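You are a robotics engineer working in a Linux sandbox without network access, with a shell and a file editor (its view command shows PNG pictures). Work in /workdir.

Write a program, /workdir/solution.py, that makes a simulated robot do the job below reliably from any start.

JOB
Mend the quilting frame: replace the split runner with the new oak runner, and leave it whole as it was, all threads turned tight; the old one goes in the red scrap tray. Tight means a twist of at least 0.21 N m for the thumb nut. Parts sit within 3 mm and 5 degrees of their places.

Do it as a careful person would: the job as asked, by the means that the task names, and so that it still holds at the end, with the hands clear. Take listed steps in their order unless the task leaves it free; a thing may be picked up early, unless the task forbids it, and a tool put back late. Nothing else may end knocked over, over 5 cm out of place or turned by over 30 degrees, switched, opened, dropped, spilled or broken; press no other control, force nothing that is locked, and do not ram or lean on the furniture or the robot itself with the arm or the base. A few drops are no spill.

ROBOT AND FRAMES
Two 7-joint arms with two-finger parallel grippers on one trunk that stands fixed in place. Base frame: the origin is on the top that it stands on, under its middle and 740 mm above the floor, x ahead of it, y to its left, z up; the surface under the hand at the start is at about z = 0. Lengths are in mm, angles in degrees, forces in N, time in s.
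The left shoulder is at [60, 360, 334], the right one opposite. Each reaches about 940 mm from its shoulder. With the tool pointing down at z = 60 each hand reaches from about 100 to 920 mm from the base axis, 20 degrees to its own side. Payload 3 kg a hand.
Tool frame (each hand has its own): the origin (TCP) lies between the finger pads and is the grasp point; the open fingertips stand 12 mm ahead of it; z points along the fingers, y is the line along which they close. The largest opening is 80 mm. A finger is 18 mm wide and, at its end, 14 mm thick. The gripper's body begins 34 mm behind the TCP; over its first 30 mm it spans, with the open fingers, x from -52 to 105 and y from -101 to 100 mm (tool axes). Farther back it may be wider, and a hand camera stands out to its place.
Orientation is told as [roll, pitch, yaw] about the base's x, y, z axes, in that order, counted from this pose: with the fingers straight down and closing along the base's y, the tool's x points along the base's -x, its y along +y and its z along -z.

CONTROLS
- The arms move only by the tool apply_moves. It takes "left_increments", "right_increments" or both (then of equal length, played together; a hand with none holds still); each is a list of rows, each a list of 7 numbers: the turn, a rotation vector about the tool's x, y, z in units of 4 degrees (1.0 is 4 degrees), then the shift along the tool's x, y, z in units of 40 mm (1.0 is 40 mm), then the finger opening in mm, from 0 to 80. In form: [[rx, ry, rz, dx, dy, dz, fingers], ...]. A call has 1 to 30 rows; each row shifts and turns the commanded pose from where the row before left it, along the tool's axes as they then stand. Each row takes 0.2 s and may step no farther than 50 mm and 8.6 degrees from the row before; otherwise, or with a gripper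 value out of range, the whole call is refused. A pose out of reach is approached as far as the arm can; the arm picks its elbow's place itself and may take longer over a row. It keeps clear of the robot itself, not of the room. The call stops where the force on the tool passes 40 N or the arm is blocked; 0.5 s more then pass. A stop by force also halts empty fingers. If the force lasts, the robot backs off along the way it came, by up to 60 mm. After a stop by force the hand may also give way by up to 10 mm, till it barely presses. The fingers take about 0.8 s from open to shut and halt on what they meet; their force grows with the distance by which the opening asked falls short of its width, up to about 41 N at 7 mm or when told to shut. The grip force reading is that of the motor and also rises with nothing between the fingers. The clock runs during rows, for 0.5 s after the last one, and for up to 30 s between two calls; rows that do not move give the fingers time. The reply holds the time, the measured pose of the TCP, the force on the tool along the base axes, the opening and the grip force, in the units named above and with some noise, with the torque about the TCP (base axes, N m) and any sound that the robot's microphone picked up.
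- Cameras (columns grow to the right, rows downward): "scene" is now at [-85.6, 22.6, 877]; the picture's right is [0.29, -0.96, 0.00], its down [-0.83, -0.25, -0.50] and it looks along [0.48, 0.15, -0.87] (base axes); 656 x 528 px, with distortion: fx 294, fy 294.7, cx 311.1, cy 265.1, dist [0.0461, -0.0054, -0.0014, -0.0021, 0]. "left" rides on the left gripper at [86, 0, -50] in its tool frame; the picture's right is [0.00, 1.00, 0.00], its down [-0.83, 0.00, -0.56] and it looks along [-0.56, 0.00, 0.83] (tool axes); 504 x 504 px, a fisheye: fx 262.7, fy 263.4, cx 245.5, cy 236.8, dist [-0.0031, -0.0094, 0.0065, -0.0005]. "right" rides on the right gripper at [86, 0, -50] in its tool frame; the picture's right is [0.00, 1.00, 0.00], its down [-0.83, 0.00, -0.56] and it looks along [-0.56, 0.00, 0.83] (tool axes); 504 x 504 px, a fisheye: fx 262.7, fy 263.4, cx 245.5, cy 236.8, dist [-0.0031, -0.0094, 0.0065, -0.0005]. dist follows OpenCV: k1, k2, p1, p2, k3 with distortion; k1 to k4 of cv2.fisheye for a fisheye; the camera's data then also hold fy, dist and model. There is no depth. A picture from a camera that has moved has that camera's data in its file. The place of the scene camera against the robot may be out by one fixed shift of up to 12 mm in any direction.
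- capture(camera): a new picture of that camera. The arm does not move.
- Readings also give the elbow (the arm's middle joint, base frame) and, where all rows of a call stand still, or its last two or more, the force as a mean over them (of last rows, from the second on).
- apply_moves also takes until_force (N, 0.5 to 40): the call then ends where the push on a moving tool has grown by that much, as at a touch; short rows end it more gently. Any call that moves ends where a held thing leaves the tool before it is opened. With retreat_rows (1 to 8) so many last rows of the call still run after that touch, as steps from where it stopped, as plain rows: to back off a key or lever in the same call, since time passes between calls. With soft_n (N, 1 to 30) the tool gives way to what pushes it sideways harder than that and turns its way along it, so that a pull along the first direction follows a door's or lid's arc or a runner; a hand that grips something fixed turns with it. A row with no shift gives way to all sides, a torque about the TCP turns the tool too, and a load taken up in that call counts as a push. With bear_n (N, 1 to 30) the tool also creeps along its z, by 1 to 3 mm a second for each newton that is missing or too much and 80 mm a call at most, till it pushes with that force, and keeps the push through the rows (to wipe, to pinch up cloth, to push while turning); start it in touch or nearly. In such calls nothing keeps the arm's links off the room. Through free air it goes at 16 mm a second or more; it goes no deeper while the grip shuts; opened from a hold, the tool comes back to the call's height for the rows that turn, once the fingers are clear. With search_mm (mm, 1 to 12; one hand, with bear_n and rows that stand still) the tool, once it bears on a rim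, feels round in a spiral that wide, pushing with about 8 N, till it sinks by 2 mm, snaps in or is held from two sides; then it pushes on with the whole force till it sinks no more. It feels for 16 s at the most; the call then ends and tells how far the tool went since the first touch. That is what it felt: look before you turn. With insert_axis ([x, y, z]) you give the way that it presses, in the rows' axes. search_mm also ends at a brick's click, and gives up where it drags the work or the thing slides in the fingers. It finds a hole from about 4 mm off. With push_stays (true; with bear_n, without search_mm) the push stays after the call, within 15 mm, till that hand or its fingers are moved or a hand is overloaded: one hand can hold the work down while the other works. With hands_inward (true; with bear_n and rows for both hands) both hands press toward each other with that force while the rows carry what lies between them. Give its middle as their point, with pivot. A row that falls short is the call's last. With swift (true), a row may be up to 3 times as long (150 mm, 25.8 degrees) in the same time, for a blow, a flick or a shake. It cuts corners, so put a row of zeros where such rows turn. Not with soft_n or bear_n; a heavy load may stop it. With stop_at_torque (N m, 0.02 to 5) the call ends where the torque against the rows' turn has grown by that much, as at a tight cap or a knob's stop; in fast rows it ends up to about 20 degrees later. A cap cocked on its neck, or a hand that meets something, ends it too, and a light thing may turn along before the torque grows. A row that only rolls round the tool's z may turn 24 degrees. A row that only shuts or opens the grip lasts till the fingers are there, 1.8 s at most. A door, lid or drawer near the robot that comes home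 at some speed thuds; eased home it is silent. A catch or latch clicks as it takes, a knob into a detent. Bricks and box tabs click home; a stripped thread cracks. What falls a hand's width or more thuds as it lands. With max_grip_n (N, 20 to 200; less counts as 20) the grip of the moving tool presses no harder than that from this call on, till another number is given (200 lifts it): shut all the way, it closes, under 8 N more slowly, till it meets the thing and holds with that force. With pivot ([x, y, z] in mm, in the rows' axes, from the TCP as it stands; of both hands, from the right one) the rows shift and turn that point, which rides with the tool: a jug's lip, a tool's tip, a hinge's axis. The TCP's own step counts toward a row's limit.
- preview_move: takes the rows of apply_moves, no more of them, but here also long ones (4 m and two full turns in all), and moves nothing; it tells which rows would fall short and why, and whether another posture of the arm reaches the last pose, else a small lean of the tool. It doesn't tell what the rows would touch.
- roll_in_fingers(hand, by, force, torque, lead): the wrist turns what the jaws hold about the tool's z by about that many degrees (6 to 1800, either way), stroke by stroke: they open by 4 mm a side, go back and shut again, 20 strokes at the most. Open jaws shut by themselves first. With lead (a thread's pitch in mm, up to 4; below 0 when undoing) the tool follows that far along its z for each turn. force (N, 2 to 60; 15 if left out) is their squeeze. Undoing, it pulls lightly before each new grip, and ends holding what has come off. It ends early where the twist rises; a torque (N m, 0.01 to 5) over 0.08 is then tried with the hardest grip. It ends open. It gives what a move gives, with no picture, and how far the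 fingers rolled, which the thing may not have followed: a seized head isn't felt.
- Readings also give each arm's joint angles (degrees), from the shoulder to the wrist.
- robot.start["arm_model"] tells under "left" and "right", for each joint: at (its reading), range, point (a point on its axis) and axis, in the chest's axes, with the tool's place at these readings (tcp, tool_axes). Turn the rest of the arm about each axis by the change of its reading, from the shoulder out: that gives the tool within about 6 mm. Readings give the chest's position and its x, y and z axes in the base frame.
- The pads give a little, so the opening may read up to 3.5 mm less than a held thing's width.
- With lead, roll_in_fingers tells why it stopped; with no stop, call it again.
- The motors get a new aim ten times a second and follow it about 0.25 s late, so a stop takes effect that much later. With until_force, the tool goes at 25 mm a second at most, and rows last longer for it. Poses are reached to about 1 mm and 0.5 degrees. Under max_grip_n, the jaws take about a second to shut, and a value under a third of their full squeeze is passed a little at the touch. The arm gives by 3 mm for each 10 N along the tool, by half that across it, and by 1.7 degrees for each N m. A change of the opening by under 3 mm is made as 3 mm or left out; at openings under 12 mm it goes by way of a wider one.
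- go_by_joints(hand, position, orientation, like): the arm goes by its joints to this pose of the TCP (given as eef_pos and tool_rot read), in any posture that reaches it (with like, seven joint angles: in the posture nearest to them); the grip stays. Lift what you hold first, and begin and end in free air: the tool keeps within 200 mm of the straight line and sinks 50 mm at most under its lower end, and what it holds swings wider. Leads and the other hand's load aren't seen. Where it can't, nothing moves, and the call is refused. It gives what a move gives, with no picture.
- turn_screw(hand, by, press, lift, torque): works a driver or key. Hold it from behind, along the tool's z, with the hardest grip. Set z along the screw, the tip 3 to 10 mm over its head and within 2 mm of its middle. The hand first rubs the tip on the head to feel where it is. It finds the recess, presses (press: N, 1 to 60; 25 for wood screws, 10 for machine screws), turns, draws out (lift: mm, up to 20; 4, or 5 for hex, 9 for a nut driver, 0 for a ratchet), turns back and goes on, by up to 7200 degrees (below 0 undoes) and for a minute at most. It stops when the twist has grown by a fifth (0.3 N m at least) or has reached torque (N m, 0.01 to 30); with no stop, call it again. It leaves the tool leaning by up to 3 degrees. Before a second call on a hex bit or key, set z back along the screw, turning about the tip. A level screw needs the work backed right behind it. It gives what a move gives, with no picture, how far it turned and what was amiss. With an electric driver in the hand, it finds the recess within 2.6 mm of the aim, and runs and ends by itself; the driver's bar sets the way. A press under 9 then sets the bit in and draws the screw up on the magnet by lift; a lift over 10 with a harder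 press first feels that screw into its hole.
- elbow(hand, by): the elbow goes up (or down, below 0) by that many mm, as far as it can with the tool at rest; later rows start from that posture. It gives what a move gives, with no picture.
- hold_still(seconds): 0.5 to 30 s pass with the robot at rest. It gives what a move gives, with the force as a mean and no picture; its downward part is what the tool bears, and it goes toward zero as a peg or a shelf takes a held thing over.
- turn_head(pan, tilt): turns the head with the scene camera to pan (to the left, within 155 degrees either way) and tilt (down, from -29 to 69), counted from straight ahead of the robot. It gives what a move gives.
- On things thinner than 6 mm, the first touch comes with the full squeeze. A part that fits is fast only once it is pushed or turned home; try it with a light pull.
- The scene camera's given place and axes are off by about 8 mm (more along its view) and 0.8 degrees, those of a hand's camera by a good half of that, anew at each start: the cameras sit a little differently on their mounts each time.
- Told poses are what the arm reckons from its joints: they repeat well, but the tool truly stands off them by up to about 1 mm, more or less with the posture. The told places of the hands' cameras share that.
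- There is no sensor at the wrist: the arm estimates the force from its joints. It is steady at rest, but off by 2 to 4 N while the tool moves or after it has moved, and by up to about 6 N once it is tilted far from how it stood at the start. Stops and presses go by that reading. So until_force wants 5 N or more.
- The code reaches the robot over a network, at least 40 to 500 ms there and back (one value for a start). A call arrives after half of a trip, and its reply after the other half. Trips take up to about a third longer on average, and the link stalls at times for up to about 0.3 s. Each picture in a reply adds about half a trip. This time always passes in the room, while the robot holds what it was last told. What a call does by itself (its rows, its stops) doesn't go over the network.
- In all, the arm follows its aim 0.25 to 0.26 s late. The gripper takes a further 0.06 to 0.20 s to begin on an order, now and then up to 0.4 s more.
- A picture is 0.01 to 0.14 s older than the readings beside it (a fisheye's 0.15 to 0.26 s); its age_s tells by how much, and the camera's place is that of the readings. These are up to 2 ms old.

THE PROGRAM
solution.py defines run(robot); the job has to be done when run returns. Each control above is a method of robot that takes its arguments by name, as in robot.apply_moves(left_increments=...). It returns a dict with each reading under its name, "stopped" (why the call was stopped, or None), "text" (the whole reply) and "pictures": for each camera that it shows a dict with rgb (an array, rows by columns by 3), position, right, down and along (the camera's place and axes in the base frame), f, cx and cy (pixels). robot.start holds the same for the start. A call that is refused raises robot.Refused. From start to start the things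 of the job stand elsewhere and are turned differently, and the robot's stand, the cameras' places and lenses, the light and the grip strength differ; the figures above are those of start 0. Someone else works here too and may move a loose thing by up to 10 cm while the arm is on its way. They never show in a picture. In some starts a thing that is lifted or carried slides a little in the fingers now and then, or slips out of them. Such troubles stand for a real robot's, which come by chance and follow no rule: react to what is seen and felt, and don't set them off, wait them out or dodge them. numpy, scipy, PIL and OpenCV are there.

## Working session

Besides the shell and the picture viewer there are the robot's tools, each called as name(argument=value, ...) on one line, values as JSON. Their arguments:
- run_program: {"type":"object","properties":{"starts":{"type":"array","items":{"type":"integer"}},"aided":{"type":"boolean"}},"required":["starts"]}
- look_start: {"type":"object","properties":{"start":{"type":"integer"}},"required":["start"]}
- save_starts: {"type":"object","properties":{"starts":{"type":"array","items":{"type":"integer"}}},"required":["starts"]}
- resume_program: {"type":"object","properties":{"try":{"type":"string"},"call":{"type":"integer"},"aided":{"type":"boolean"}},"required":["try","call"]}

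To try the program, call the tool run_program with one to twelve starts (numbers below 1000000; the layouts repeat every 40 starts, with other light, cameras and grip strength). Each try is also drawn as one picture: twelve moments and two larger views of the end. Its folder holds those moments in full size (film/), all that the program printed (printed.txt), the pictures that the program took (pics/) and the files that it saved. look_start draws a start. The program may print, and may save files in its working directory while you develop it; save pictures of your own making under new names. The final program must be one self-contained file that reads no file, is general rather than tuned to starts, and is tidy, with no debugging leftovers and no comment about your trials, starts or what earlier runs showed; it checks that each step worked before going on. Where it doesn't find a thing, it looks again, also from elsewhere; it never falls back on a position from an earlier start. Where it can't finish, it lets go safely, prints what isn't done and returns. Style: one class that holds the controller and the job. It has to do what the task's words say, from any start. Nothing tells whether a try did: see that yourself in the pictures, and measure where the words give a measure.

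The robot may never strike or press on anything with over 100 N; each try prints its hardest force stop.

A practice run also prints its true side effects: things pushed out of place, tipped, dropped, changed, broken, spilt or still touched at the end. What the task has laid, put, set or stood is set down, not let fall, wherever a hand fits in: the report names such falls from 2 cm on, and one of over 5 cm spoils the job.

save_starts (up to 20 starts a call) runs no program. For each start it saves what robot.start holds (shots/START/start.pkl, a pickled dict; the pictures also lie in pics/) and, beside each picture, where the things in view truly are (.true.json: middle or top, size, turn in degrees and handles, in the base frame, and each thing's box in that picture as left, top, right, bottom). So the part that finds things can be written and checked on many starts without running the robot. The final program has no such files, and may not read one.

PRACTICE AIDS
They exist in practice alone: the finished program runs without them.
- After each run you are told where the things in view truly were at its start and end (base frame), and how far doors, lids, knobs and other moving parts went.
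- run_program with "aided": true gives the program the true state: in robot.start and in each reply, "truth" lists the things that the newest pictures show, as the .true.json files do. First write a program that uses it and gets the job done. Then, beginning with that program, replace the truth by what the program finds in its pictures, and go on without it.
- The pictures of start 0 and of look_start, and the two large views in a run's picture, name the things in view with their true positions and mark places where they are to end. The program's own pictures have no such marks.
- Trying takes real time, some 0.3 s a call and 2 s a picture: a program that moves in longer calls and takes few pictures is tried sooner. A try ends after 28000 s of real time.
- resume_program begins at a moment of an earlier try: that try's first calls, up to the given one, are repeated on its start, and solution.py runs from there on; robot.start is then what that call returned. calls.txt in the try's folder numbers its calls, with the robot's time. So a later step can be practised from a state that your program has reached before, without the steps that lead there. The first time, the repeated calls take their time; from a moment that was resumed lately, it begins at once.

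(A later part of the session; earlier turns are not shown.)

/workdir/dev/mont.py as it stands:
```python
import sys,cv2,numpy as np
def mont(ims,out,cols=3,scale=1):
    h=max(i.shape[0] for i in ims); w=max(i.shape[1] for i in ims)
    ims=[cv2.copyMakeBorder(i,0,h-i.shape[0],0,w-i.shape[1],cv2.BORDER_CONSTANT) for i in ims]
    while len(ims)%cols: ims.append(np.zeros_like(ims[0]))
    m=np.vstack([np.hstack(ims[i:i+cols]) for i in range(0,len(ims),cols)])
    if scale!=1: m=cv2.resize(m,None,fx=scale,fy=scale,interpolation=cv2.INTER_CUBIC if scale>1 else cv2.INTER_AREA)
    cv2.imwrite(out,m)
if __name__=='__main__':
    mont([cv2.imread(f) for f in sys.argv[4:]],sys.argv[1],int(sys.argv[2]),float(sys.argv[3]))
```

```bash
cd /workdir; grep -v -E "^(left_|chest|head|right_elbow)" runs/005_start39/printed.txt | sed -e "s/\['stopped', 'text'.*//" -e 's/\[0, 15, 30.*195\]/POS/' -e 's/\[0, -15, -30.*\]/NEG/' | cut -c1-260 | head -14; wc runs/005_start39/printed.txt; grep -E "^(still|dx|dy|rz|stroke|back|move)" runs/005_start39/printed.txt | cut -c1-130
```

```text
[array([  99., -154.,   90.]), array([108.,   2.,  90.]), array([ 348., -168.,   90.]), array([357., -12.,  90.])]
move [400 -70 260] [0, 0, 0] -> t 2.0 [400.1, -69.3, 259.9] [-0.2, -0.1, -0.1] F [1.0, -1.9, 2.0] T [0.05, 0.0, 0.04] w 79.9 0.1 q [16.9, -12.6, 23.6, 143.1, 6.4, 48.6, 35.8] None []
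move [330   0 300] [0, 30, 0] -> t 3.5 [330.0, -1.0, 299.7] [-0.1, 29.8, -0.1] F [1.0, 1.2, 0.3] T [-0.16, 0.08, 0.02] w 79.9 0.0 q [20.6, -2.5, 23.7, 125.0, 21.5, 80.4, 36.2] None []
move [300   0 200] [0, 0, 0] -> t 5.1 [300.1, 0.4, 200.6] [0.2, 0.4, 0.1] F [0.6, -0.9, 0.6] T [0.05, -0.07, -0.04] w 79.9 0.1 q [24.0, -8.4, 32.9, 148.8, 8.0, 38.6, 50.3] None []
PREV right [107, 0, 96] POS 
 right hand would fall short: row 1, 2, 3, 4, 5, 6, 7, 8, 9, 10, 11, 12, 13, 14 (row 1: the arm would meet the robot's body; short by 10.0 mm and 0.0 degrees; another posture of the arm reaches the last pose) 
PREV right [107, 0, 96] NEG 
 right hand would fall short: row 1, 2, 3, 4, 5, 6, 7, 8 (row 1: the arm would meet the robot's body; short by 10.0 mm and 0.0 degrees; no clear posture reaches the last pose from here; it does with the tool turned by [4.0, 14.0, 0.0] degrees about the base ax
PREV right [130, 0, 96] POS 
 every row is in reach 
PREV right [130, 0, 96] NEG 
 right hand would fall short: row 6, 7, 8 (row 6: the arm would meet the robot's body; short by 0.0 mm and 17.0 degrees; another posture of the arm reaches the last pose) 
PREV right [160, 0, 96] POS 
 every row is in reach 
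  106  3264 16962 runs/005_start39/printed.txt
move [400 -70 260] [0, 0, 0] -> t 2.0 [400.1, -69.3, 259.9] [-0.2, -0.1, -0.1] F [1.0, -1.9, 2.0] T [0.05, 0.0, 0.04] w 79.9 0.1 q
move [330   0 300] [0, 30, 0] -> t 3.5 [330.0, -1.0, 299.7] [-0.1, 29.8, -0.1] F [1.0, 1.2, 0.3] T [-0.16, 0.08, 0.02] w 79.9 0.0 
move [300   0 200] [0, 0, 0] -> t 5.1 [300.1, 0.4, 200.6] [0.2, 0.4, 0.1] F [0.6, -0.9, 0.6] T [0.05, -0.07, -0.04] w 79.9 0.1 q [
move [ 400 -100  200] [0, 0, 0] -> t 8.7 [400.2, -99.9, 199.9] [0.3, 0.0, 0.3] F [0.1, 0.6, 2.3] T [-0.05, 0.01, 0.08] w 79.9 0.0 
still -> t 9.4 [399.8, -99.6, 199.9] [0.3, -0.1, 0.3] F [0.1, 0.7, 2.3] T [-0.05, 0.0, 0.07] w 79.9 0.0 q [15.9, -8.6, 22.1, 149.9
still -> t 10.2 [399.8, -99.5, 199.9] [0.3, -0.1, 0.3] F [0.1, 0.7, 2.3] T [-0.05, 0.0, 0.07] w 79.9 0.1 q [15.9, -8.5, 22.1, 149.
still -> t 11.0 [399.8, -99.6, 199.9] [0.3, -0.1, 0.3] F [0.1, 0.6, 2.4] T [-0.05, 0.0, 0.07] w 79.9 0.0 q [15.9, -8.5, 22.1, 149.
dx 0.3 -> t 11.8 [399.8, -99.5, 199.9] [0.3, -0.1, 0.3] F [0.0, 0.6, 2.3] T [-0.05, 0.01, 0.06] w 79.9 0.2 q [15.9, -8.5, 22.1, 14
dx 0.3 -> t 12.6 [398.6, -99.4, 199.6] [0.3, -0.1, 0.3] F [0.0, 0.2, 1.8] T [0.0, 0.0, 0.1] w 79.9 0.1 q [15.9, -8.7, 22.1, 150.1,
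dx 0.3 -> t 13.4 [398.8, -99.4, 199.7] [0.3, -0.1, 0.3] F [0.0, 0.3, 1.7] T [-0.01, 0.01, 0.11] w 79.9 0.0 q [15.9, -8.7, 22.1, 15
dx 0.3 -> t 14.2 [398.7, -99.4, 199.6] [0.3, -0.1, 0.3] F [0.0, 0.2, 1.8] T [0.0, 0.01, 0.09] w 79.9 0.0 q [15.9, -8.7, 22.1, 150.
dx -0.3 -> t 15.0 [398.7, -99.4, 199.7] [0.3, -0.1, 0.3] F [0.0, 0.2, 1.8] T [0.0, 0.0, 0.1] w 79.9 0.1 q [15.9, -8.7, 22.1, 150.1
dx -0.3 -> t 15.8 [398.7, -99.4, 199.7] [0.3, -0.1, 0.3] F [-0.1, 0.3, 1.8] T [-0.02, 0.0, 0.09] w 79.9 0.1 q [15.9, -8.7, 22.1, 1
dx -0.3 -> t 16.6 [398.8, -99.4, 199.7] [0.3, -0.1, 0.3] F [-0.1, 0.3, 1.8] T [-0.02, 0.01, 0.1] w 79.9 0.1 q [15.9, -8.7, 22.1, 1
dx -0.3 -> t 17.4 [399.9, -99.6, 199.7] [0.3, -0.1, 0.3] F [0.2, 0.2, 2.4] T [-0.08, -0.11, -0.09] w 79.9 0.1 q [15.9, -8.5, 22.1,
dx 1 -> t 18.1 [398.7, -99.5, 199.4] [0.3, -0.1, 0.3] F [0.4, 0.3, 1.9] T [-0.06, -0.02, 0.01] w 79.9 0.1 q [15.9, -8.7, 22.1, 150
dx 1 -> t 18.9 [397.7, -99.3, 199.6] [0.3, -0.1, 0.3] F [0.0, 0.6, 1.5] T [-0.07, -0.01, -0.03] w 79.9 0.1 q [16.0, -8.8, 22.2, 15
dx -1 -> t 19.7 [399.0, -99.4, 199.8] [0.3, -0.1, 0.3] F [-0.1, -0.4, 0.7] T [0.0, -0.2, 0.05] w 79.9 0.0 q [15.9, -8.6, 22.1, 150
dx -1 -> t 20.5 [400.1, -99.6, 199.5] [0.3, -0.1, 0.3] F [0.0, -0.4, 0.7] T [-0.14, -0.12, 0.2] w 79.9 0.1 q [15.9, -8.5, 22.1, 14
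dy 0.3 -> t 21.3 [400.0, -99.6, 199.4] [0.3, -0.1, 0.3] F [0.0, -0.4, 0.7] T [-0.15, -0.12, 0.21] w 79.9 0.1 q [15.9, -8.5, 22.1, 
dy 0.3 -> t 22.1 [400.0, -99.6, 199.4] [0.3, -0.1, 0.3] F [0.0, -0.3, 0.8] T [-0.14, -0.11, 0.2] w 79.9 0.0 q [15.9, -8.5, 22.1, 1
dy 0.3 -> t 22.9 [400.1, -98.6, 199.5] [0.3, -0.1, 0.3] F [0.0, -0.8, 1.1] T [0.06, -0.12, 0.14] w 79.9 0.0 q [15.9, -8.4, 22.1, 1
dy 0.3 -> t 23.7 [400.1, -98.7, 199.5] [0.3, -0.1, 0.3] F [0.0, -0.9, 1.2] T [0.05, -0.13, 0.14] w 79.9 0.1 q [15.9, -8.4, 22.1, 1
dy -0.3 -> t 24.5 [400.1, -98.7, 199.5] [0.3, -0.1, 0.3] F [0.0, -0.8, 1.2] T [0.04, -0.13, 0.14] w 79.9 0.1 q [15.9, -8.4, 22.1, 
dy -0.3 -> t 25.3 [400.1, -98.7, 199.5] [0.3, -0.1, 0.3] F [0.0, -0.8, 1.2] T [0.04, -0.13, 0.14] w 79.9 0.1 q [15.9, -8.4, 22.1, 
dy -0.3 -> t 26.1 [399.9, -99.6, 199.7] [0.3, -0.1, 0.3] F [-0.6, -0.5, 0.6] T [0.08, -0.13, 0.0] w 79.9 0.0 q [15.9, -8.5, 22.1, 
dy -0.3 -> t 26.8 [400.0, -99.5, 199.8] [0.3, -0.1, 0.3] F [-0.5, -0.5, 0.6] T [0.07, -0.13, 0.0] w 79.9 0.0 q [15.9, -8.5, 22.1, 
rz 0.1 -> t 27.6 [399.9, -99.5, 199.8] [0.3, -0.1, 0.3] F [-0.5, -0.5, 0.6] T [0.07, -0.13, 0.0] w 79.9 0.1 q [15.9, -8.5, 22.1, 1
rz 0.1 -> t 28.4 [400.0, -99.5, 199.8] [0.3, -0.1, -0.2] F [-0.6, -0.8, 1.2] T [0.01, -0.06, 0.06] w 79.9 0.1 q [15.8, -8.5, 22.1,
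rz 0.1 -> t 29.2 [400.0, -99.5, 199.7] [0.3, -0.1, -0.2] F [-0.6, -0.8, 1.2] T [0.01, -0.06, 0.05] w 79.9 0.0 q [15.8, -8.5, 22.1,
rz -0.1 -> t 30.0 [400.0, -99.5, 199.7] [0.3, -0.1, -0.2] F [-0.7, -0.9, 1.2] T [0.02, -0.06, 0.05] w 79.9 0.1 q [15.8, -8.5, 22.1
rz -0.1 -> t 30.8 [400.0, -99.5, 199.7] [0.3, -0.1, -0.2] F [-0.6, -0.9, 1.2] T [0.02, -0.06, 0.05] w 79.9 0.0 q [15.8, -8.5, 22.1
rz -0.1 -> t 31.6 [400.0, -99.5, 199.7] [0.3, -0.1, -0.2] F [-0.6, -0.9, 1.2] T [0.02, -0.06, 0.05] w 79.9 0.1 q [15.8, -8.5, 22.1
move [357. -12. 150.] [0, 0, -30] -> t 33.2 [355.9, -12.6, 149.6] [-0.4, -0.2, -29.8] F [1.9, -1.7, 1.5] T [0.06, 0.13, 0.05] w 38
move [357. -12.  96.] [0, 0, -30] -> t 34.3 [357.2, -11.3, 95.7] [0.1, 0.0, -29.7] F [1.9, -1.8, 1.8] T [0.21, 0.07, 0.03] w 38.3 
move [357. -12.  96.] [0, 0, -30] -> t 35.1 [357.0, -12.4, 96.9] [0.1, 0.0, -30.2] F [1.0, -0.6, 0.5] T [-0.02, 0.04, 0.07] w 38.3
stroke -> t 38.8 [357.2, -12.6, 97.3] [0.1, 0.2, -149.9] F [-0.4, -1.6, 3.7] T [0.09, -0.02, 0.09] w 26.7 47.0 q [-21.8, 31.8, 64.
back -> t 42.4 [357.0, -12.2, 96.4] [0.3, 0.0, -30.4] F [0.5, 0.7, 1.6] T [-0.19, -0.18, 0.01] w 37.6 0.0 q [22.0, 13.3, 25.1, 145
stroke -> t 46.7 [356.8, -12.4, 96.7] [0.1, -0.1, -150.0] F [-1.2, -2.4, 2.7] T [0.05, -0.07, -0.05] w 27.1 19.1 q [-21.6, 31.9, 6
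back -> t 50.3 [357.6, -12.2, 96.9] [0.3, -0.1, -30.7] F [-0.4, 0.1, 2.3] T [-0.08, -0.09, -0.07] w 38.0 0.1 q [22.4, 13.2, 24.8, 
stroke -> t 54.6 [356.8, -12.2, 97.0] [0.1, 0.3, -149.7] F [0.1, -1.6, 0.7] T [0.2, -0.25, 0.11] w 26.7 18.3 q [-21.6, 31.6, 64.7,
back -> t 58.2 [357.6, -12.2, 97.0] [0.2, 0.2, -31.0] F [0.4, 0.2, 0.3] T [-0.03, 0.02, 0.13] w 38.0 0.2 q [22.3, 13.2, 24.8, 145.
stroke -> t 62.5 [356.4, -13.3, 97.2] [0.2, 0.0, -150.0] F [-4.1, -3.5, 3.2] T [-0.03, -0.04, -0.05] w 26.7 18.8 q [-21.6, 31.4, 6
back -> t 66.5 [357.5, -12.2, 96.8] [0.2, 0.2, -30.4] F [0.3, 0.5, 0.2] T [-0.08, -0.06, -0.07] w 38.0 0.1 q [21.2, 13.3, 25.9, 14
```

```bash
cd /workdir; grep -A1 "^PREV" runs/005_start39/printed.txt | grep -v "^--" | sed -e "s/\['stopped', 'text'.*//" -e 's/\[0, 15, 30.*\]/POS/' -e 's/\[0, -15, -30.*\]/NEG/' -e 's/hand would fall short//' -e 's/another posture of the arm reaches the last pose/ALT/' -e "s/the arm would meet the robot's body/BODY/" -e 's/no clear posture reaches the last pose from here/NOALT/' | paste - - | cut -c1-230; ls runs/005_start39/pics/*.png | tr '\n' ' '; cd dev; python3 -c "
import glob,cv2
from mont import mont
f=sorted(glob.glob('../runs/005_start39/pics/*_right.png'))
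a=[cv2.imread(x) for x in f]
mont([a[2],a[4]],'m.png',2,1.4)
mont([x[250:400,170:330] for x in a[4:12]],'m2.png',4,2.5)
"
```

```text
PREV right [107, 0, 96] POS 	 right : row 1, 2, 3, 4, 5, 6, 7, 8, 9, 10, 11, 12, 13, 14 (row 1: BODY; short by 10.0 mm and 0.0 degrees; ALT) 
PREV right [107, 0, 96] NEG 	 right : row 1, 2, 3, 4, 5, 6, 7, 8 (row 1: BODY; short by 10.0 mm and 0.0 degrees; NOALT; it does with the tool turned by [4.0, 14.0, 0.0] degrees about the base axes) 
PREV right [130, 0, 96] POS 	 every row is in reach 
PREV right [130, 0, 96] NEG 	 right : row 6, 7, 8 (row 6: BODY; short by 0.0 mm and 17.0 degrees; ALT) 
PREV right [160, 0, 96] POS 	 every row is in reach 
PREV right [160, 0, 96] NEG 	 right : row 8 (row 8: BODY; short by 0.0 mm and 18.0 degrees; ALT) 
PREV right [100, 100, 96] POS 	 every row is in reach 
PREV right [100, 100, 96] NEG 	 right : row 3, 4, 5, 6, 7, 8 (row 3: BODY; short by 0.0 mm and 7.0 degrees; ALT) 
PREV right [100, -150, 96] POS 	 right : row 1, 2, 3, 4, 5, 6, 7, 8, 9, 10, 11, 12, 13, 14 (row 1: joint 4 at its end (1 is at the shoulder); short by 64.0 mm and 0.0 degrees; ALT) 
PREV right [100, -150, 96] NEG 	 right : row 1, 2, 3, 4, 5, 6, 7, 8 (row 1: joint 4 at its end (1 is at the shoulder); short by 64.0 mm and 0.0 degrees; ALT) 
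PREV right [300, -300, 96] POS 	 right : row 1, 2, 3, 4, 5, 6, 7, 8, 9, 10, 11, 12, 13, 14 (row 1: BODY; short by 38.0 mm and 0.0 degrees; ALT) 
PREV right [300, -300, 96] NEG 	 right : row 1, 2, 3, 4, 5, 6, 7, 8 (row 1: BODY; short by 38.0 mm and 0.0 degrees; ALT) 
PREV right [250, -300, 96] POS 	 right : row 1, 2, 3, 4, 5, 6, 7, 8, 9, 10, 11, 12, 13, 14 (row 1: joint 4 at its end (1 is at the shoulder); short by 108.0 mm and 0.0 degrees; ALT) 
PREV right [250, -300, 96] NEG 	 right : row 1, 2, 3, 4, 5, 6, 7, 8 (row 1: joint 4 at its end (1 is at the shoulder); short by 108.0 mm and 0.0 degrees; ALT) 
PREV right [209, 458, 96] [60] 	 right : row 1 (row 1: the arm would meet the other arm; short by 120.0 mm and 15.0 degrees; NOALT) 
PREV left [209, 458, 96] NEG 	 left : row 1, 2, 3, 4, 5, 6, 7, 8, 9, 10, 11, 12, 13, 14 (row 1: BODY; short by 169.0 mm and 0.0 degrees; NOALT; it does with the tool turned by [-14.0, 4.0, 0.0] degrees about the base axes) 
PREV left [209, 458, 96] POS 	 left : row 1, 2, 3, 4, 5, 6, 7, 8 (row 1: BODY; short by 169.0 mm and 0.0 degrees; NOALT; it does with the tool turned by [-13.0, 7.0, 0.0] degrees about the base axes) 
PREV left [245, 438, 96] NEG 	 left : row 1, 2, 3, 4, 5, 6, 7, 8, 9, 10, 11, 12, 13, 14 (row 1: BODY; short by 136.0 mm and 0.0 degrees; ALT) 
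PREV left [245, 438, 96] POS 	 left : row 1, 2, 3, 4, 5, 6, 7, 8 (row 1: BODY; short by 136.0 mm and 0.0 degrees; ALT) 
PREV left [282, 332, 96] NEG 	 left : row 1, 2, 3, 4, 5, 6, 7, 8, 9, 10, 11, 12, 13, 14 (row 1: joint 4 at its end (1 is at the shoulder); short by 48.0 mm and 0.0 degrees; ALT) 
PREV left [282, 332, 96] POS 	 left : row 1, 2, 3, 4, 5, 6, 7, 8 (row 1: joint 4 at its end (1 is at the shoulder); short by 48.0 mm and 0.0 degrees; ALT) 
PREV left [330, 360, 96] NEG 	 left : row 13, 14 (row 13: joint 4, 7 at its end (1 is at the shoulder); short by 1.0 mm and 11.0 degrees; ALT) 
PREV left [330, 360, 96] POS 	 every row is in reach 
PREV left [325, 419, 14] NEG 	 every row is in reach 
PREV left [325, 419, 14] POS 	 every row is in reach 
runs/005_start39/pics/000_left.png runs/005_start39/pics/000_right.png runs/005_start39/pics/000_scene.png runs/005_start39/pics/002_right.png runs/005_start39/pics/004_right.png runs/005_start39/pics/068_right.png runs/005_start39/pics/071_right.png runs/005_start39/pics/077_right.png runs/005_start39/pics/084_right.png runs/005_start39/pics/090_right.png runs/005_start39/pics/096_right.png runs/005_start39/pics/099_right.png runs/005_start39/pics/102_right.png runs/005_start39/pics/105_right.png 
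```

View /workdir/dev/m.png

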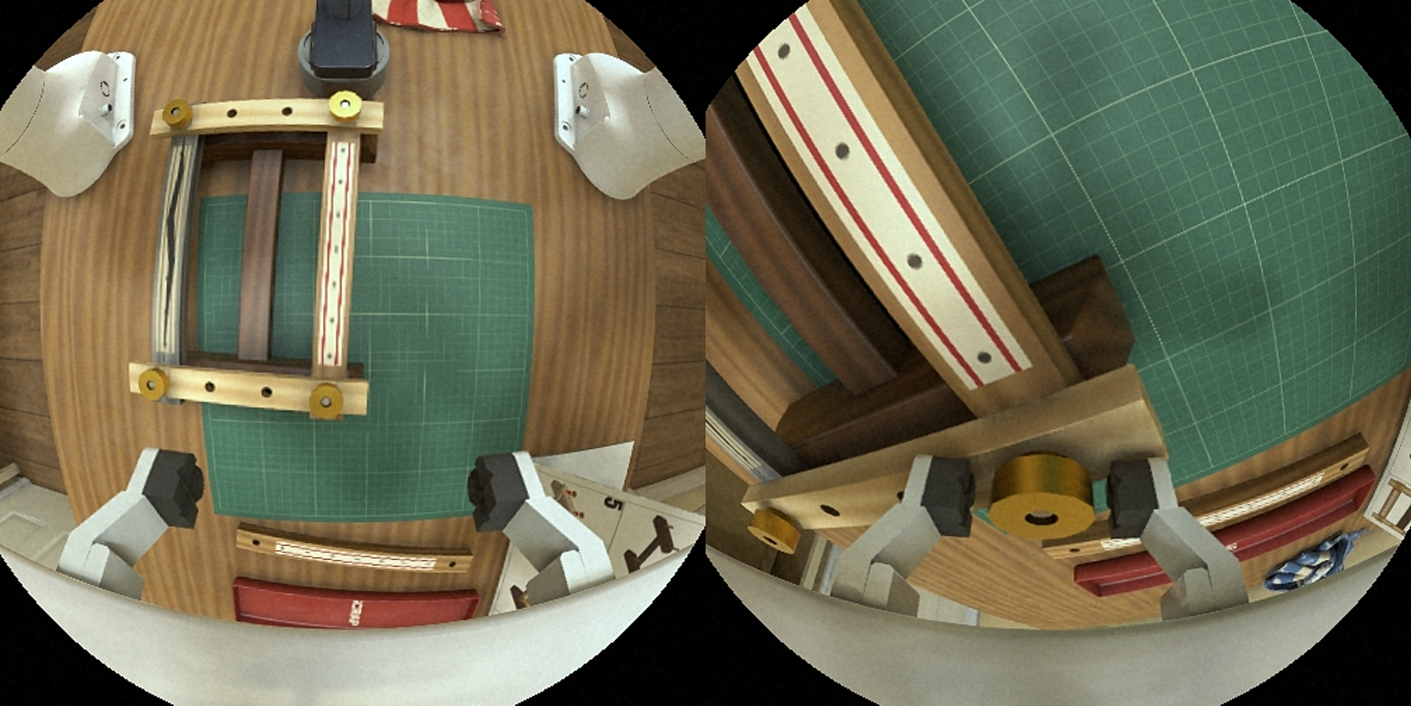

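View /workdir/dev/m2.png

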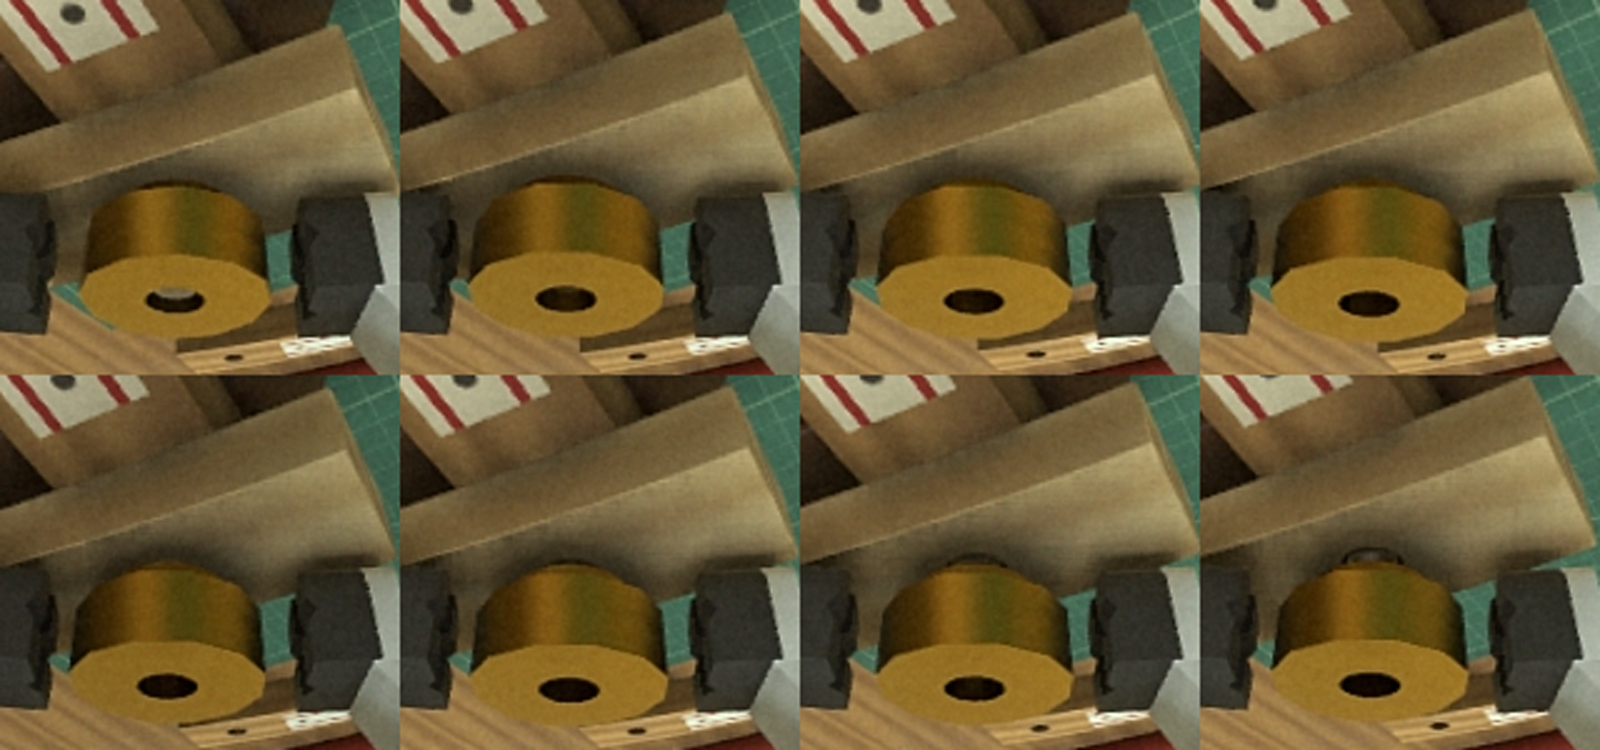

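```bash
cd /workdir; cat > dev/base2.py <<'E'
import numpy as np, cv2, pickle
from scipy.spatial.transform import Rotation as Rot
R0=np.diag([-1.,1,-1])
def rpy2R(r): return Rot.from_euler('xyz',r,degrees=True).as_matrix()@R0
def wrap(a): return (a+180)%360-180
SH={'left':np.array([60,360.]),'right':np.array([60,-360.])}
class B:
    def __init__(s,robot):
        s.r=robot; s.last=dict(robot.start); s.grip={h:(0 if s.last[h+'_grasp_force']>5 else s.last[h+'_grip_width']) for h in SH}; s.shots=[]; s.T={}
    def call(s,name,**k):
        o=getattr(s.r,name)(**k); s.last.update(o); return o
    def az(s,h,p): d=p[:2]-SH[h]; return np.degrees(np.arctan2(d[1],d[0]))
    def pose(s,h):
        p=np.array(s.last[h+'_eef_pos'],float); r=np.array(s.last[h+'_tool_rot'],float); q=s.last[h+'_joint angles']
        g=s.az(h,p)+(q[6] if h=='left' else -q[6]); r[2]=g+wrap(r[2]-g); return p,r
    def rows(s,h,p,r,step=40,rstep=8,nmin=1):
        p0,r0=s.pose(h); p=np.array(p,float); r=np.array(r,float)
        n=int(max(nmin,np.ceil(np.linalg.norm(p-p0)/step),np.ceil(np.linalg.norm(r-r0)/rstep)))
        out=[]
        for i in range(n):
            Ra=rpy2R(r0+(r-r0)*i/n); Rb=rpy2R(r0+(r-r0)*(i+1)/n)
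            out.append([float(v) for v in [*(np.degrees(Rot.from_matrix(Ra.T@Rb).as_rotvec())/4),*(Ra.T@(p-p0)/n/40),s.grip[h]]])
        return out
    def move(s,h,p,rpy,g=None,step=40,nmin=1,**k):
        if g is not None: s.grip[h]=g
        rows=s.rows(h,p,rpy,step,nmin=nmin)
        for i in range(0,len(rows),30):
            o=s.call('apply_moves',**{h+'_increments':rows[i:i+30]},**k)
        s.show(h,o,f'move {np.round(p,1)} {np.round(rpy,1)}')
        return o
    def fine(s,h,p,rpy,g=None):
        s.move(h,p,rpy,g)
        for i in range(3):
            a,b=s.pose(h)
            if np.abs(a-p).max()<.4 and np.abs(b-rpy).max()<.25: break
            s.move(h,p,rpy)
    def fingers(s,h,g,**k):
        s.grip[h]=g
        o=s.call('apply_moves',**{h+'_increments':[[0,0,0,0,0,0,g]]},**k); s.show(h,o,f'fingers {g}'); return o
    def show(s,h,o,t=''):
        print(t,'-> t',o['time_s'],o[h+'_eef_pos'],o[h+'_tool_rot'],'F',o[h+'_contact_force'],'T',o[h+'_ft_torque'][2],'w',o[h+'_grip_width'],o[h+'_grasp_force'],'q',np.round(o[h+'_joint angles']).astype(int).tolist(),o['stopped'],{k:v for k,v in o.items() if k not in s.r.start and k not in('truth',) and 'allow' not in k and 'mean' not in k})
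    def cap(s,c,tag=''):
        o=s.call('capture',camera=c); s.shots.append((c,tag,o)); T=o.get('truth',[]); s.T=T['things'] if isinstance(T,dict) else T; return o
    def near(s,name,p):
        return min([t for t in s.T if t['name']==name],key=lambda t:np.hypot(t['centre'][0]-p[0],t['centre'][1]-p[1]))
    def save(s): pickle.dump(s.shots,open('shots.pkl','wb'))
E
cat dev/base2.py > solution.py; cat >> solution.py <<'E'
def run(robot):
    b=B(robot)
    try: go(b,robot)
    finally: b.save()
def go(b,robot):
    h='right'
    b.move('left',[400,480,400],[0,0,20])
    b.cap('scene','parked')
    F=b.near('frame stand',[0,0]); c=np.array(F['centre'],float); fy=F['yaw']
    u=np.array([np.cos(np.radians(fy)),np.sin(np.radians(fy)),0]); v=np.array([-u[1],u[0],0]); c[2]=0
    Z=np.array([0,0,1.])
    for yaw,z,pit in ((0,230,20),(90,230,20),(180,230,20),(180,150,0),(90,170,-10),(0,150,0)):
        d=np.array([np.cos(np.radians(yaw)),np.sin(np.radians(yaw)),0])
        b.move(h,c+z*Z+(d*40 if pit>0 else -d*10),[0,pit,yaw]); b.cap(h,'calib')
    park=[[520,-290],[520,-230],[470,-270],[420,-290]]
    for k,(i,j) in enumerate(((1,-1),(1,1),(-1,1),(-1,-1))):
        n=c+125*i*u+78*j*v
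        y0=b.az(h,n)-90
        b.move(h,n+150*Z,[0,0,y0],g=38); b.cap(h,'nut above')
        n=np.array(b.near('thumb nut',n)['centre'],float)
        b.fine(h,n+6*Z,[0,0,y0])
        for s in range(22):
            rows=[[0,0,0,0,0,0,20]]*2+[[0,0,-6.25,0,0,-.955/440,20]]*11
            if s<11:
                o=b.call('apply_moves',right_increments=rows+[[0,0,0,0,0,0,20]]+[[0,0,0,0,0,0,36]]*2+[[0,0,6.25,0,0,0,36]]*11,swift=True); b.show(h,o,f'cycle {s}')
            else:
                o=b.call('apply_moves',right_increments=rows,swift=True); b.show(h,o,f'stroke {s}')
                o=b.call('apply_moves',right_increments=[[0,0,0,0,0,-1.5/40,20]]+[[0,0,0,0,0,0,20]]*2); b.show(h,o,f'pull')
                if k==0: b.cap(h,f'pull {s}'); print([t for t in b.T if t['name']=='thumb nut' and t['centre'][2]>91])
                if s==15 or (k>0 and s==14): break
                o=b.call('apply_moves',right_increments=[[0,0,0,0,0,1.5/40,20]]+[[0,0,0,0,0,0,20]]+[[0,0,0,0,0,0,36]]*2+[[0,0,6.25,0,0,0,36]]*11,swift=True); b.show(h,o,f'back')
        b.grip[h]=0
        p,r=b.pose(h)
        b.move(h,p+30*Z,r,until_force=8); b.cap(h,'nut lifted')
        if k==0: b.move(h,p+30*Z,r-[0,0,180]); b.cap(h,'nut lifted')
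        q=np.array(park[k]+[0.]); yq=-0
        b.move(h,q+140*Z,[0,0,170]); b.move(h,q+22*Z,[0,0,170])
        b.move(h,q+12*Z,[0,0,170],until_force=5,step=2); b.cap(h,'nut down')
        b.fingers(h,40); b.move(h,q+70*Z,[0,0,170]); b.cap(h,'nut parked'); b.move(h,q+150*Z,[0,0,170])
    for k,i in enumerate((1,-1)):
        n=c+125*i*u; y=fy+90
        b.move(h,n+150*Z,[0,0,y],g=42); b.cap(h,'stretcher above')
        t=b.near('frame stretcher',n); n=np.array(t['centre'],float); y+=wrap(2*(t['yaw']-y))/2; n[2]=0
        b.fine(h,n+82*Z,[0,0,y]); b.cap(h,'stretcher at'); b.fingers(h,0); b.cap(h,'stretcher gripped')
        b.move(h,n+125*Z,[0,0,y],step=8); b.cap(h,'stretcher lifted')
        q=np.array([300,190+55*k,0.])
        b.move(h,n+150*Z+60*u,[0,0,y]); b.cap(h,'stretcher aside')
        b.move(h,q+150*Z,[0,0,0]); b.move(h,q+22*Z,[0,0,0]); b.move(h,q+12*Z,[0,0,0],until_force=5,step=2)
        b.fingers(h,42); b.move(h,q+90*Z,[0,0,0]); b.cap(h,'stretcher parked'); b.move(h,q+150*Z,[0,0,0])
    b.move(h,c+230*Z,[0,20,0]); b.cap(h,'bare')
    n=c-78*v
    b.move(h,n+150*Z,[0,0,fy],g=44); b.cap(h,'split above')
    t=b.near('split runner',n); n=np.array(t['centre'],float); y=t['yaw']; n[2]=0
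    b.fine(h,n+68*Z,[0,0,y]); b.fingers(h,0); b.cap(h,'split gripped')
    b.move(h,n+130*Z,[0,0,y],step=8); b.cap(h,'split lifted')
    q=np.array([715,16,0.])
    b.move(h,q+130*Z,[0,0,96]); b.cap(h,'split over tray'); b.move(h,q+40*Z,[0,0,96]); b.move(h,q+15*Z,[0,0,96],until_force=5,step=2)
    b.fingers(h,42); b.move(h,q+150*Z,[0,0,96]); b.cap(h,'in tray')
    b.move(h,c+230*Z,[0,20,0]); b.cap(h,'bare')
    b.move(h,n+150*Z-40*u,[0,0,fy]); b.cap(h,'bare studs')
    b.move(h,n+110*Z-40*u+30*v,[0,0,fy]); b.cap(h,'bare studs')
    b.move(h,n+120*Z+100*u,[0,0,fy+90]); b.cap(h,'bare studs')
    q=np.array([609,-49,0.])
    b.move(h,q+150*Z,[0,0,89]); b.cap(h,'new above'); b.move(h,q+70*Z,[0,0,89],g=44); b.cap(h,'new above')
    b.fine(h,q+18*Z,[0,0,89]); b.fingers(h,0); b.cap(h,'new gripped'); b.move(h,q+130*Z,[0,0,89])
    b.move(h,n+130*Z-40*u,[0,0,fy]); b.cap(h,'new hover')
    b.move(h,n+130*Z-40*u-50*v,[0,0,fy]); b.cap(h,'new aside'); b.cap('scene','end')
E
```

```text
(no output)
```

run_program(starts=[2], aided=true)

```text
start 2: the program ran to its end; ended at 613 s after 254 calls; force stops 5, the hardest at 45 N; side effects: runner new is still touched; picture: runs/006_start2/film.png
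truly, at the start (base frame, mm): frame stand middle [342.0, -70.0, 48.0], turned -10.0 degrees; oak runner middle [356.0, 7.0, 59.0], turned -10.0 degrees; oak runner middle [609.0, -9.0, 9.0], turned 89.0 degrees; frame stretcher middle [219.0, -48.0, 75.0], turned 80.0 degrees; frame stretcher middle [466.0, -92.0, 75.0], turned 80.0 degrees; thumb nut middle [206.0, -125.0, 90.0], turned -10.0 degrees; thumb nut middle [233.0, 29.0, 90.0], turned -10.0 degrees; thumb nut middle [452.0, -168.0, 90.0], turned -10.0 degrees; thumb nut middle [479.0, -15.0, 90.0], turned -10.0 degrees; split runner middle [329.0, -147.0, 59.0], turned -10.0 degrees; scrap tray top [715.0, 16.0, 4.0], turned 6.0 degrees; quilting frame leaflet middle [651.0, 327.0, 133.0], turned 4.0 degrees; red scrap tray middle [715.0, 16.0, 11.0], turned 6.0 degrees
truly, at the end (base frame, mm): frame stand middle [301.0, 158.0, 54.0], turned -105.0 degrees; oak runner middle [376.0, 136.0, 64.0], turned -105.0 degrees; oak runner middle [217.0, 78.0, 122.0], turned -10.0 degrees; frame stretcher middle [334.0, 278.0, 84.0], turned -15.0 degrees; frame stretcher middle [303.0, 189.0, 7.0], turned 0.0 degrees; thumb nut middle [259.0, 298.0, 100.0], turned -104.0 degrees; thumb nut middle [467.0, -269.0, 8.0], turned 67.0 degrees; thumb nut middle [521.0, -290.0, 8.0], turned 25.0 degrees; thumb nut middle [521.0, -230.0, 8.0], turned 104.0 degrees; split runner middle [226.0, 179.0, 65.0], turned -105.0 degrees; scrap tray top [721.0, 17.0, 4.0], turned 6.0 degrees; red doll quilt middle [-174.0, 124.0, 19.0], its own corners [[-168.0, 118.0, 3.0], [-229.0, 204.0, 14.0], [-91.0, 172.0, 30.0], [-86.0, 44.0, 3.0]], 34% lying open; quilting frame leaflet middle [652.0, 327.0, 133.0], turned 4.0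 degrees
ne'}
move [715.  16. 150.] [ 0  0 96] -> t 590.5 [715.5, 16.1, 149.5] [0.1, 0.2, 95.9] F [-0.1, -0.1, -2.6] T 0.06 w 41.7 0.1 q [-123, -59, 136, 68, 40, 68, -83] None {'stops so far': '5, the hardest at 45 N'}
move [342. -70. 230.] [ 0 20  0] -> t 593.9 [342.0, -71.3, 230.2] [0.2, 19.6, 0.2] F [0.8, 0.0, -0.5] T -0.08 w 41.7 0.1 q [-38, -32, 75, 139, 42, 76, 9] None {'stops so far': '5, the hardest at 45 N'}
move [184.6 133.9 150. ] [  0.   0. -10.] -> t 596.4 [183.6, 133.7, 151.1] [-0.4, 0.3, -10.1] F [0.2, -0.4, -0.8] T -0.05 w 41.7 0.0 q [-30, -38, 106, 132, 51, 50, 52] None {'stops so far': '5, the hardest at 45 N'}
move [189.8 163.5 110. ] [  0.   0. -10.] -> t 597.9 [189.7, 164.0, 110.1] [0.2, 0.3, -10.1] F [0.4, -0.6, -0.9] T -0.03 w 41.7 0.0 q [-47, -35, 124, 126, 47, 42, 55] None {'stops so far': '5, the hardest at 45 N'}
move [322.5 109.6 120. ] [ 0.  0. 80.] -> t 601.1 [323.8, 110.1, 121.1] [-0.1, -0.2, 80.6] F [0.0, -0.5, -1.8] T -0.02 w 41.7 0.0 q [-74, -26, 136, 128, 31, 36, -41] None {'stops so far': '5, the hardest at 45 N'}
move [609. -49. 150.] [ 0  0 89] -> t 603.6 [607.8, -51.1, 149.7] [0.3, 0.1, 88.6] F [-0.5, -0.7, -1.7] T 0.02 w 41.7 0.0 q [-110, -36, 136, 108, 33, 50, -80] None {'stops so far': '5, the hardest at 45 N'}
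move [609. -49.  70.] [ 0  0 89] -> t 604.8 [609.6, -48.8, 70.4] [-0.4, 0.1, 89.0] F [-1.2, -0.7, -0.1] T 0.03 w 44.7 0.0 q [-115, -44, 142, 106, 39, 43, -83] None {'stops so far': '5, the hardest at 45 N'}
move [609. -49.  18.] [ 0  0 89] -> t 605.9 [608.7, -49.2, 17.9] [0.1, 0.0, 89.0] F [-0.6, -0.4, -1.7] T -0.13 w 44.7 0.0 q [-118, -50, 146, 104, 43, 40, -86] None {'stops so far': '5, the hardest at 45 N'}
fingers 0 -> t 607.1 [608.3, -49.2, 17.7] [0.1, 0.0, 89.0] F [-1.4, -0.5, -0.5] T -0.18 w 29.6 37.6 q [-118, -50, 146, 104, 43, 40, -86] None {'stops so far': '5, the hardest at 45 N'}
move [609. -49. 130.] [ 0  0 89] -> t 608.4 [608.7, -49.4, 129.4] [0.1, 0.1, 89.0] F [-1.1, 0.6, -2.9] T -0.03 w 29.6 36.7 q [-111, -39, 137, 107, 35, 48, -81] None {'stops so far': '5, the hardest at 45 N'}
move [184.6 133.9 130. ] [  0.   0. -10.] -> t 611.7 [184.4, 134.1, 130.3] [0.2, -0.1, -9.9] F [-0.2, 0.0, -1.5] T 0.04 w 29.6 37.4 q [-37, -32, 115, 133, 46, 42, 54] None {'stops so far': '5, the hardest at 45 N'}
move [175.9  84.7 130. ] [  0.   0. -10.] -> t 612.8 [176.0, 84.5, 129.5] [0.2, -0.1, -9.9] F [-1.0, 0.4, -2.4] T 0.09 w 29.6 37.2 q [-28, -26, 108, 143, 43, 36, 55] None {'stops so far': '5, the hardest at 45 N'}
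```

```bash
cd /workdir; f=runs/006_start2/printed.txt; sed -e 's/ None {}//' -e "s/{'stops so far.*//" -e 's/"size.*//' $f | cut -c1-175 | sed -n '9,12p;21,46p'; echo; grep -n -v "None {" $f | grep -v "^[0-9]*:\[" | cut -c1-330
```

```text
move [ 452. -168.   96.] [  0.    0.  -63.9] -> t 22.3 [452.4, -167.8, 95.1] [0.0, -0.1, -63.6] F [-1.0, -0.2, -0.6] T 0.25 w 37.5 0.1 q [12, 10, 13, 149, -7, 21, 95]
move [ 452. -168.   96.] [  0.    0.  -63.9] -> t 23.1 [452.0, -167.6, 96.6] [0.1, -0.1, -64.2] F [0.4, 0.4, -0.8] T 0.23 w 37.5 0.0 q [12, 10, 13, 149, -6, 21, 95]
move [ 452. -168.   96.] [  0.    0.  -63.9] -> t 23.9 [451.9, -168.5, 96.4] [0.1, -0.1, -63.6] F [-0.4, -0.4, -0.4] T 0.17 w 37.5 0.1 q [12, 10, 13, 150, -6, 21, 94]
move [ 452. -168.   96.] [  0.    0.  -63.9] -> t 24.7 [451.9, -167.6, 95.2] [0.1, -0.1, -64.1] F [0.5, -0.2, -0.1] T 0.13 w 37.5 0.0 q [12, 10, 13, 149, -7, 21, 95]
cycle 8 -> t 83.0 [452.4, -167.0, 105.5] [-0.1, 0.1, -64.5] F [-1.4, -1.4, 0.1] T -0.07 w 36.3 0.0 q [13, 8, 13, 149, -4, 23, 94]
cycle 9 -> t 89.6 [451.5, -167.8, 106.8] [-0.2, 0.1, -64.4] F [-0.2, 0.4, 0.1] T -0.02 w 36.1 0.0 q [12, 8, 13, 150, -4, 23, 94]
cycle 10 -> t 96.3 [452.3, -168.1, 107.9] [0.1, 0.1, -64.2] F [-0.4, -0.3, -0.8] T -0.07 w 35.8 0.0 q [13, 8, 13, 150, -4, 23, 93]
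stroke 11 -> t 99.7 [451.8, -167.6, 108.5] [0.1, 0.1, -149.0] F [0.6, -0.3, -1.1] T 0.01 w 26.5 36.5 q [-28, 12, 51, 149, -24, 25, -168]
pull -> t 100.9 [451.9, -167.7, 110.2] [0.1, 0.1, -149.3] F [0.1, -0.4, -1.1] T -0.03 w 26.5 36.3 q [-29, 12, 51, 149, -23, 25, -168]
[{'name': 'thumb nut', 'centre': [453.0, -168.0, 100.0], 'size': [28.0, 28.0, 16.0], 'yaw': 46.0, 'tilt': 0, 'foot_top_z': [91.0, 108.0]}]
back -> t 104.8 [452.2, -167.8, 108.7] [0.3, 0.1, -64.5] F [-0.9, -0.5, -0.3] T 0.01 w 36.5 0.1 q [13, 8, 12, 150, -4, 23, 93]
stroke 12 -> t 108.4 [451.7, -167.6, 109.7] [-0.2, -0.1, -148.7] F [-0.8, -0.7, -0.4] T 0.04 w 26.7 36.0 q [-30, 12, 52, 149, -23, 25, -169]
pull -> t 109.6 [451.9, -167.7, 111.4] [-0.1, -0.1, -149.0] F [0.0, 1.0, -0.7] T 0.08 w 26.7 36.5 q [-30, 12, 52, 149, -22, 26, -169]
[{'name': 'thumb nut', 'centre': [452.0, -168.0, 100.0], 'size': [28.0, 28.0, 16.0], 'yaw': -39.0, 'tilt': 0, 'foot_top_z': [92.0, 108.0]}]
back -> t 113.5 [452.4, -167.8, 109.6] [0.0, -0.2, -64.4] F [-1.4, -0.4, -1.8] T 0.07 w 35.8 0.1 q [12, 8, 13, 150, -5, 23, 94]
stroke 13 -> t 117.0 [451.8, -167.5, 110.4] [-0.1, 0.1, -149.1] F [0.4, -0.1, -0.9] T 0.1 w 26.9 36.1 q [-28, 12, 50, 149, -22, 25, -169]
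pull -> t 118.2 [451.8, -167.5, 112.3] [0.0, 0.1, -148.9] F [-0.2, 0.3, -1.7] T 0.09 w 26.9 36.2 q [-28, 11, 51, 149, -21, 25, -170]
[{'name': 'thumb nut', 'centre': [452.0, -168.0, 100.0], 'size': [28.0, 28.0, 16.0], 'yaw': -124.0, 'tilt': 0, 'foot_top_z': [92.0, 108.0]}]
back -> t 122.1 [452.0, -168.2, 110.9] [-0.1, 0.1, -64.7] F [-0.6, 0.8, -1.4] T 0.02 w 36.0 0.0 q [12, 7, 13, 150, -4, 24, 94]
stroke 14 -> t 125.5 [451.9, -167.8, 111.9] [0.0, 0.2, -149.1] F [-0.7, -0.5, -0.4] T 0.1 w 26.9 36.1 q [-26, 11, 49, 149, -20, 25, -171]
pull -> t 126.7 [451.8, -167.8, 113.7] [0.0, 0.2, -149.3] F [-0.9, -0.9, -1.7] T 0.09 w 26.9 35.8 q [-26, 10, 49, 149, -19, 25, -171]
[{'name': 'thumb nut', 'centre': [453.0, -168.0, 100.0], 'size': [28.0, 28.0, 16.0], 'yaw': 150.0, 'tilt': 0, 'foot_top_z': [92.0, 108.0]}]
back -> t 130.6 [451.9, -168.1, 111.8] [0.1, -0.2, -64.6] F [-1.3, 0.3, -1.5] T -0.09 w 35.9 0.1 q [12, 7, 13, 150, -4, 24, 94]
stroke 15 -> t 133.9 [452.0, -167.7, 112.8] [-0.2, 0.0, -148.9] F [-1.8, -0.4, -0.4] T 0.06 w 26.8 36.0 q [-26, 11, 49, 149, -19, 25, -172]
pull -> t 135.1 [452.0, -167.7, 114.7] [-0.2, 0.0, -149.1] F [-1.5, -0.5, -2.5] T 0.02 w 26.8 36.3 q [-26, 10, 49, 149, -18, 25, -172]
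[{'name': 'thumb nut', 'centre': [453.0, -168.0, 100.0], 'size': [28.0, 28.0, 16.0], 'yaw': 65.0, 'tilt': 0, 'foot_top_z': [92.0, 108.0]}]
move [ 452.  -167.7  144.7] [-2.000e-01  0.000e+00  2.109e+02] -> t 137.1 [452.2, -167.8, 144.6] [-0.2, 0.1, -149.1] F [0.5, 0.2, -1.7] T 0.0 w 26.8 36.9 q [-30, 3, 55, 150, -
move [ 452.  -167.7  144.7] [-0.2  0.  30.9] -> t 142.4 [451.5, -168.1, 144.6] [-0.2, 0.1, 31.1] F [-0.3, 0.2, -0.7] T 0.2 w 26.8 36.0 q [-18, 2, 43, 150, -3, 29, -2]
move [ 520. -290.  140.] [  0   0 170] -> t 146.7 [520.1, -290.0, 140.1] [0.3, 0.1, 169.6] F [-0.7, 0.6, -2.3] T 0.0 w 26.8 35.9 q [-42, 9, 49, 144, -14, 31, -150]
move [ 520. -290.   22.] [  0   0 170] -> t 147.9 [520.3, -289.1, 21.8] [-0.2, 0.1, 170.1] F [-0.6, -0.1, 1.1] T 0.16 w 26.8 36.3 q [-25, 30, 27, 139, -43, 19, -130]

47:move [ 520. -290.   12.] [  0   0 170] -> t 148.9 [520.2, -289.3, 21.7] [-0.2, 0.1, 170.0] F [-1.6, -0.3, 1.6] T 0.17 w 26.8 36.3 q [-25, 30, 27, 139, -43, 19, -130] stopped in row 2 (right hand): the force on the tool changed by as much as was asked; the commanded pose now lies on the row's line, as far along as the tool got
78:move [ 520. -230.   12.] [  0   0 170] -> t 267.6 [520.1, -229.5, 22.1] [0.0, 0.1, 170.0] F [-0.3, -1.7, 0.0] T 0.08 w 26.8 36.4 q [-45, 46, 52, 133, -70, 37, -108] stopped in row 2 (right hand): the force on the tool changed by as much as was asked; the commanded pose now lies on the row's line, as far along as the tool got 
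111:move [ 470. -270.   22.] [  0   0 170] -> t 388.9 [459.8, -262.1, 37.8] [-5.4, -1.7, 170.2] F [-1.1, 0.4, -0.7] T -0.1 w 26.6 35.7 q [-132, -22, 153, 148, 55, 19, -200] stopped in row 3 (right hand): the force on the tool passed its limit at 40 N (the readings are from after the stop); the commanded pose is now the measured 
112:move [ 470. -270.   12.] [  0   0 170] -> t 391.9 [467.0, -268.5, 22.1] [-1.8, -0.8, 169.9] F [0.4, 0.1, -0.9] T 0.08 w 26.6 35.0 q [-130, -26, 152, 146, 54, 17, -198] stopped in row 12 (right hand): the force on the tool changed by as much as was asked; the commanded pose now lies on the row's line, as far along as the tool
145:move [ 420. -290.   22.] [  0   0 170] -> t 519.1 [422.8, -287.1, 43.4] [-1.7, -0.1, 170.2] F [-2.2, -1.7, 2.7] T 0.08 w 6.2 0.1 q [-56, 28, 52, 154, -68, 21, -112] stopped in row 3 (right hand): the force on the tool passed its limit at 40 N (the readings are from after the stop); the commanded pose is now the measured one 
146:move [ 420. -290.   12.] [  0   0 170] -> t 520.2 [423.0, -287.2, 43.2] [-1.8, 0.0, 170.3] F [-0.9, -1.7, 2.4] T -0.02 w 0.0 0.1 q [-56, 28, 52, 154, -68, 21, -112] stopped in row 3 (right hand): the force on the tool changed by as much as was asked; the commanded pose now lies on the row's line, as far along as the tool got
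160:move [300. 190.  12.] [0 0 0] -> t 540.4 [299.9, 189.2, 15.7] [-0.1, 0.1, -0.2] F [0.1, -0.7, -0.8] T -0.04 w 28.1 36.9 q [-70, -52, 137, 110, 55, 42, 33] stopped in row 6 (right hand): the force on the tool changed by as much as was asked; the commanded pose now lies on the row's line, as far along as the tool got {'stops s
173:move [300. 245.  22.] [0 0 0] -> t 559.9 [301.2, 256.1, 93.4] [1.3, 0.1, -0.2] F [-1.0, 2.4, 3.3] T -0.05 w 26.9 37.1 q [36, 45, 37, 100, -35, 46, 90] stopped in row 4 (right hand): the force on the tool passed its limit at 43 N (the readings are from after the stop); the commanded pose is now the measured one {'stops so far
174:move [300. 245.  12.] [0 0 0] -> t 562.4 [301.2, 255.2, 96.1] [1.6, 0.1, 0.0] F [0.2, -0.2, -3.3] T 0.01 w 26.9 37.5 q [36, 44, 37, 101, -35, 45, 89] stopped in row 3 (right hand): the force on the tool changed by as much as was asked; the commanded pose now lies on the row's line, as far along as the tool got {'stops so far
184:fingers 0 -> t 576.6 [225.0, 119.2, 82.0] [-2.0, -0.2, -87.3] F [1.3, 0.5, -0.9] T 0.04 w 39.7 1.5 q [-48, -39, 122, 131, 56, 43, 120] stopped in row 1 (right hand): the force on the tool passed its limit at 45 N (the readings are from after the stop); the commanded pose is now the measured one {'stops so far': '4, the harde
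189:fingers 42 -> t 589.2 [715.5, 16.2, 17.5] [0.1, 0.1, 95.9] F [0.6, -1.1, 0.2] T 0.1 w 41.7 0.1 q [-127, -71, 143, 64, 42, 58, -83] stopped in row 1 (right hand): the force on the tool passed its limit at 40 N (the readings are from after the stop); the commanded pose is now the measured one {'stops so far': '5, the hardest a
```

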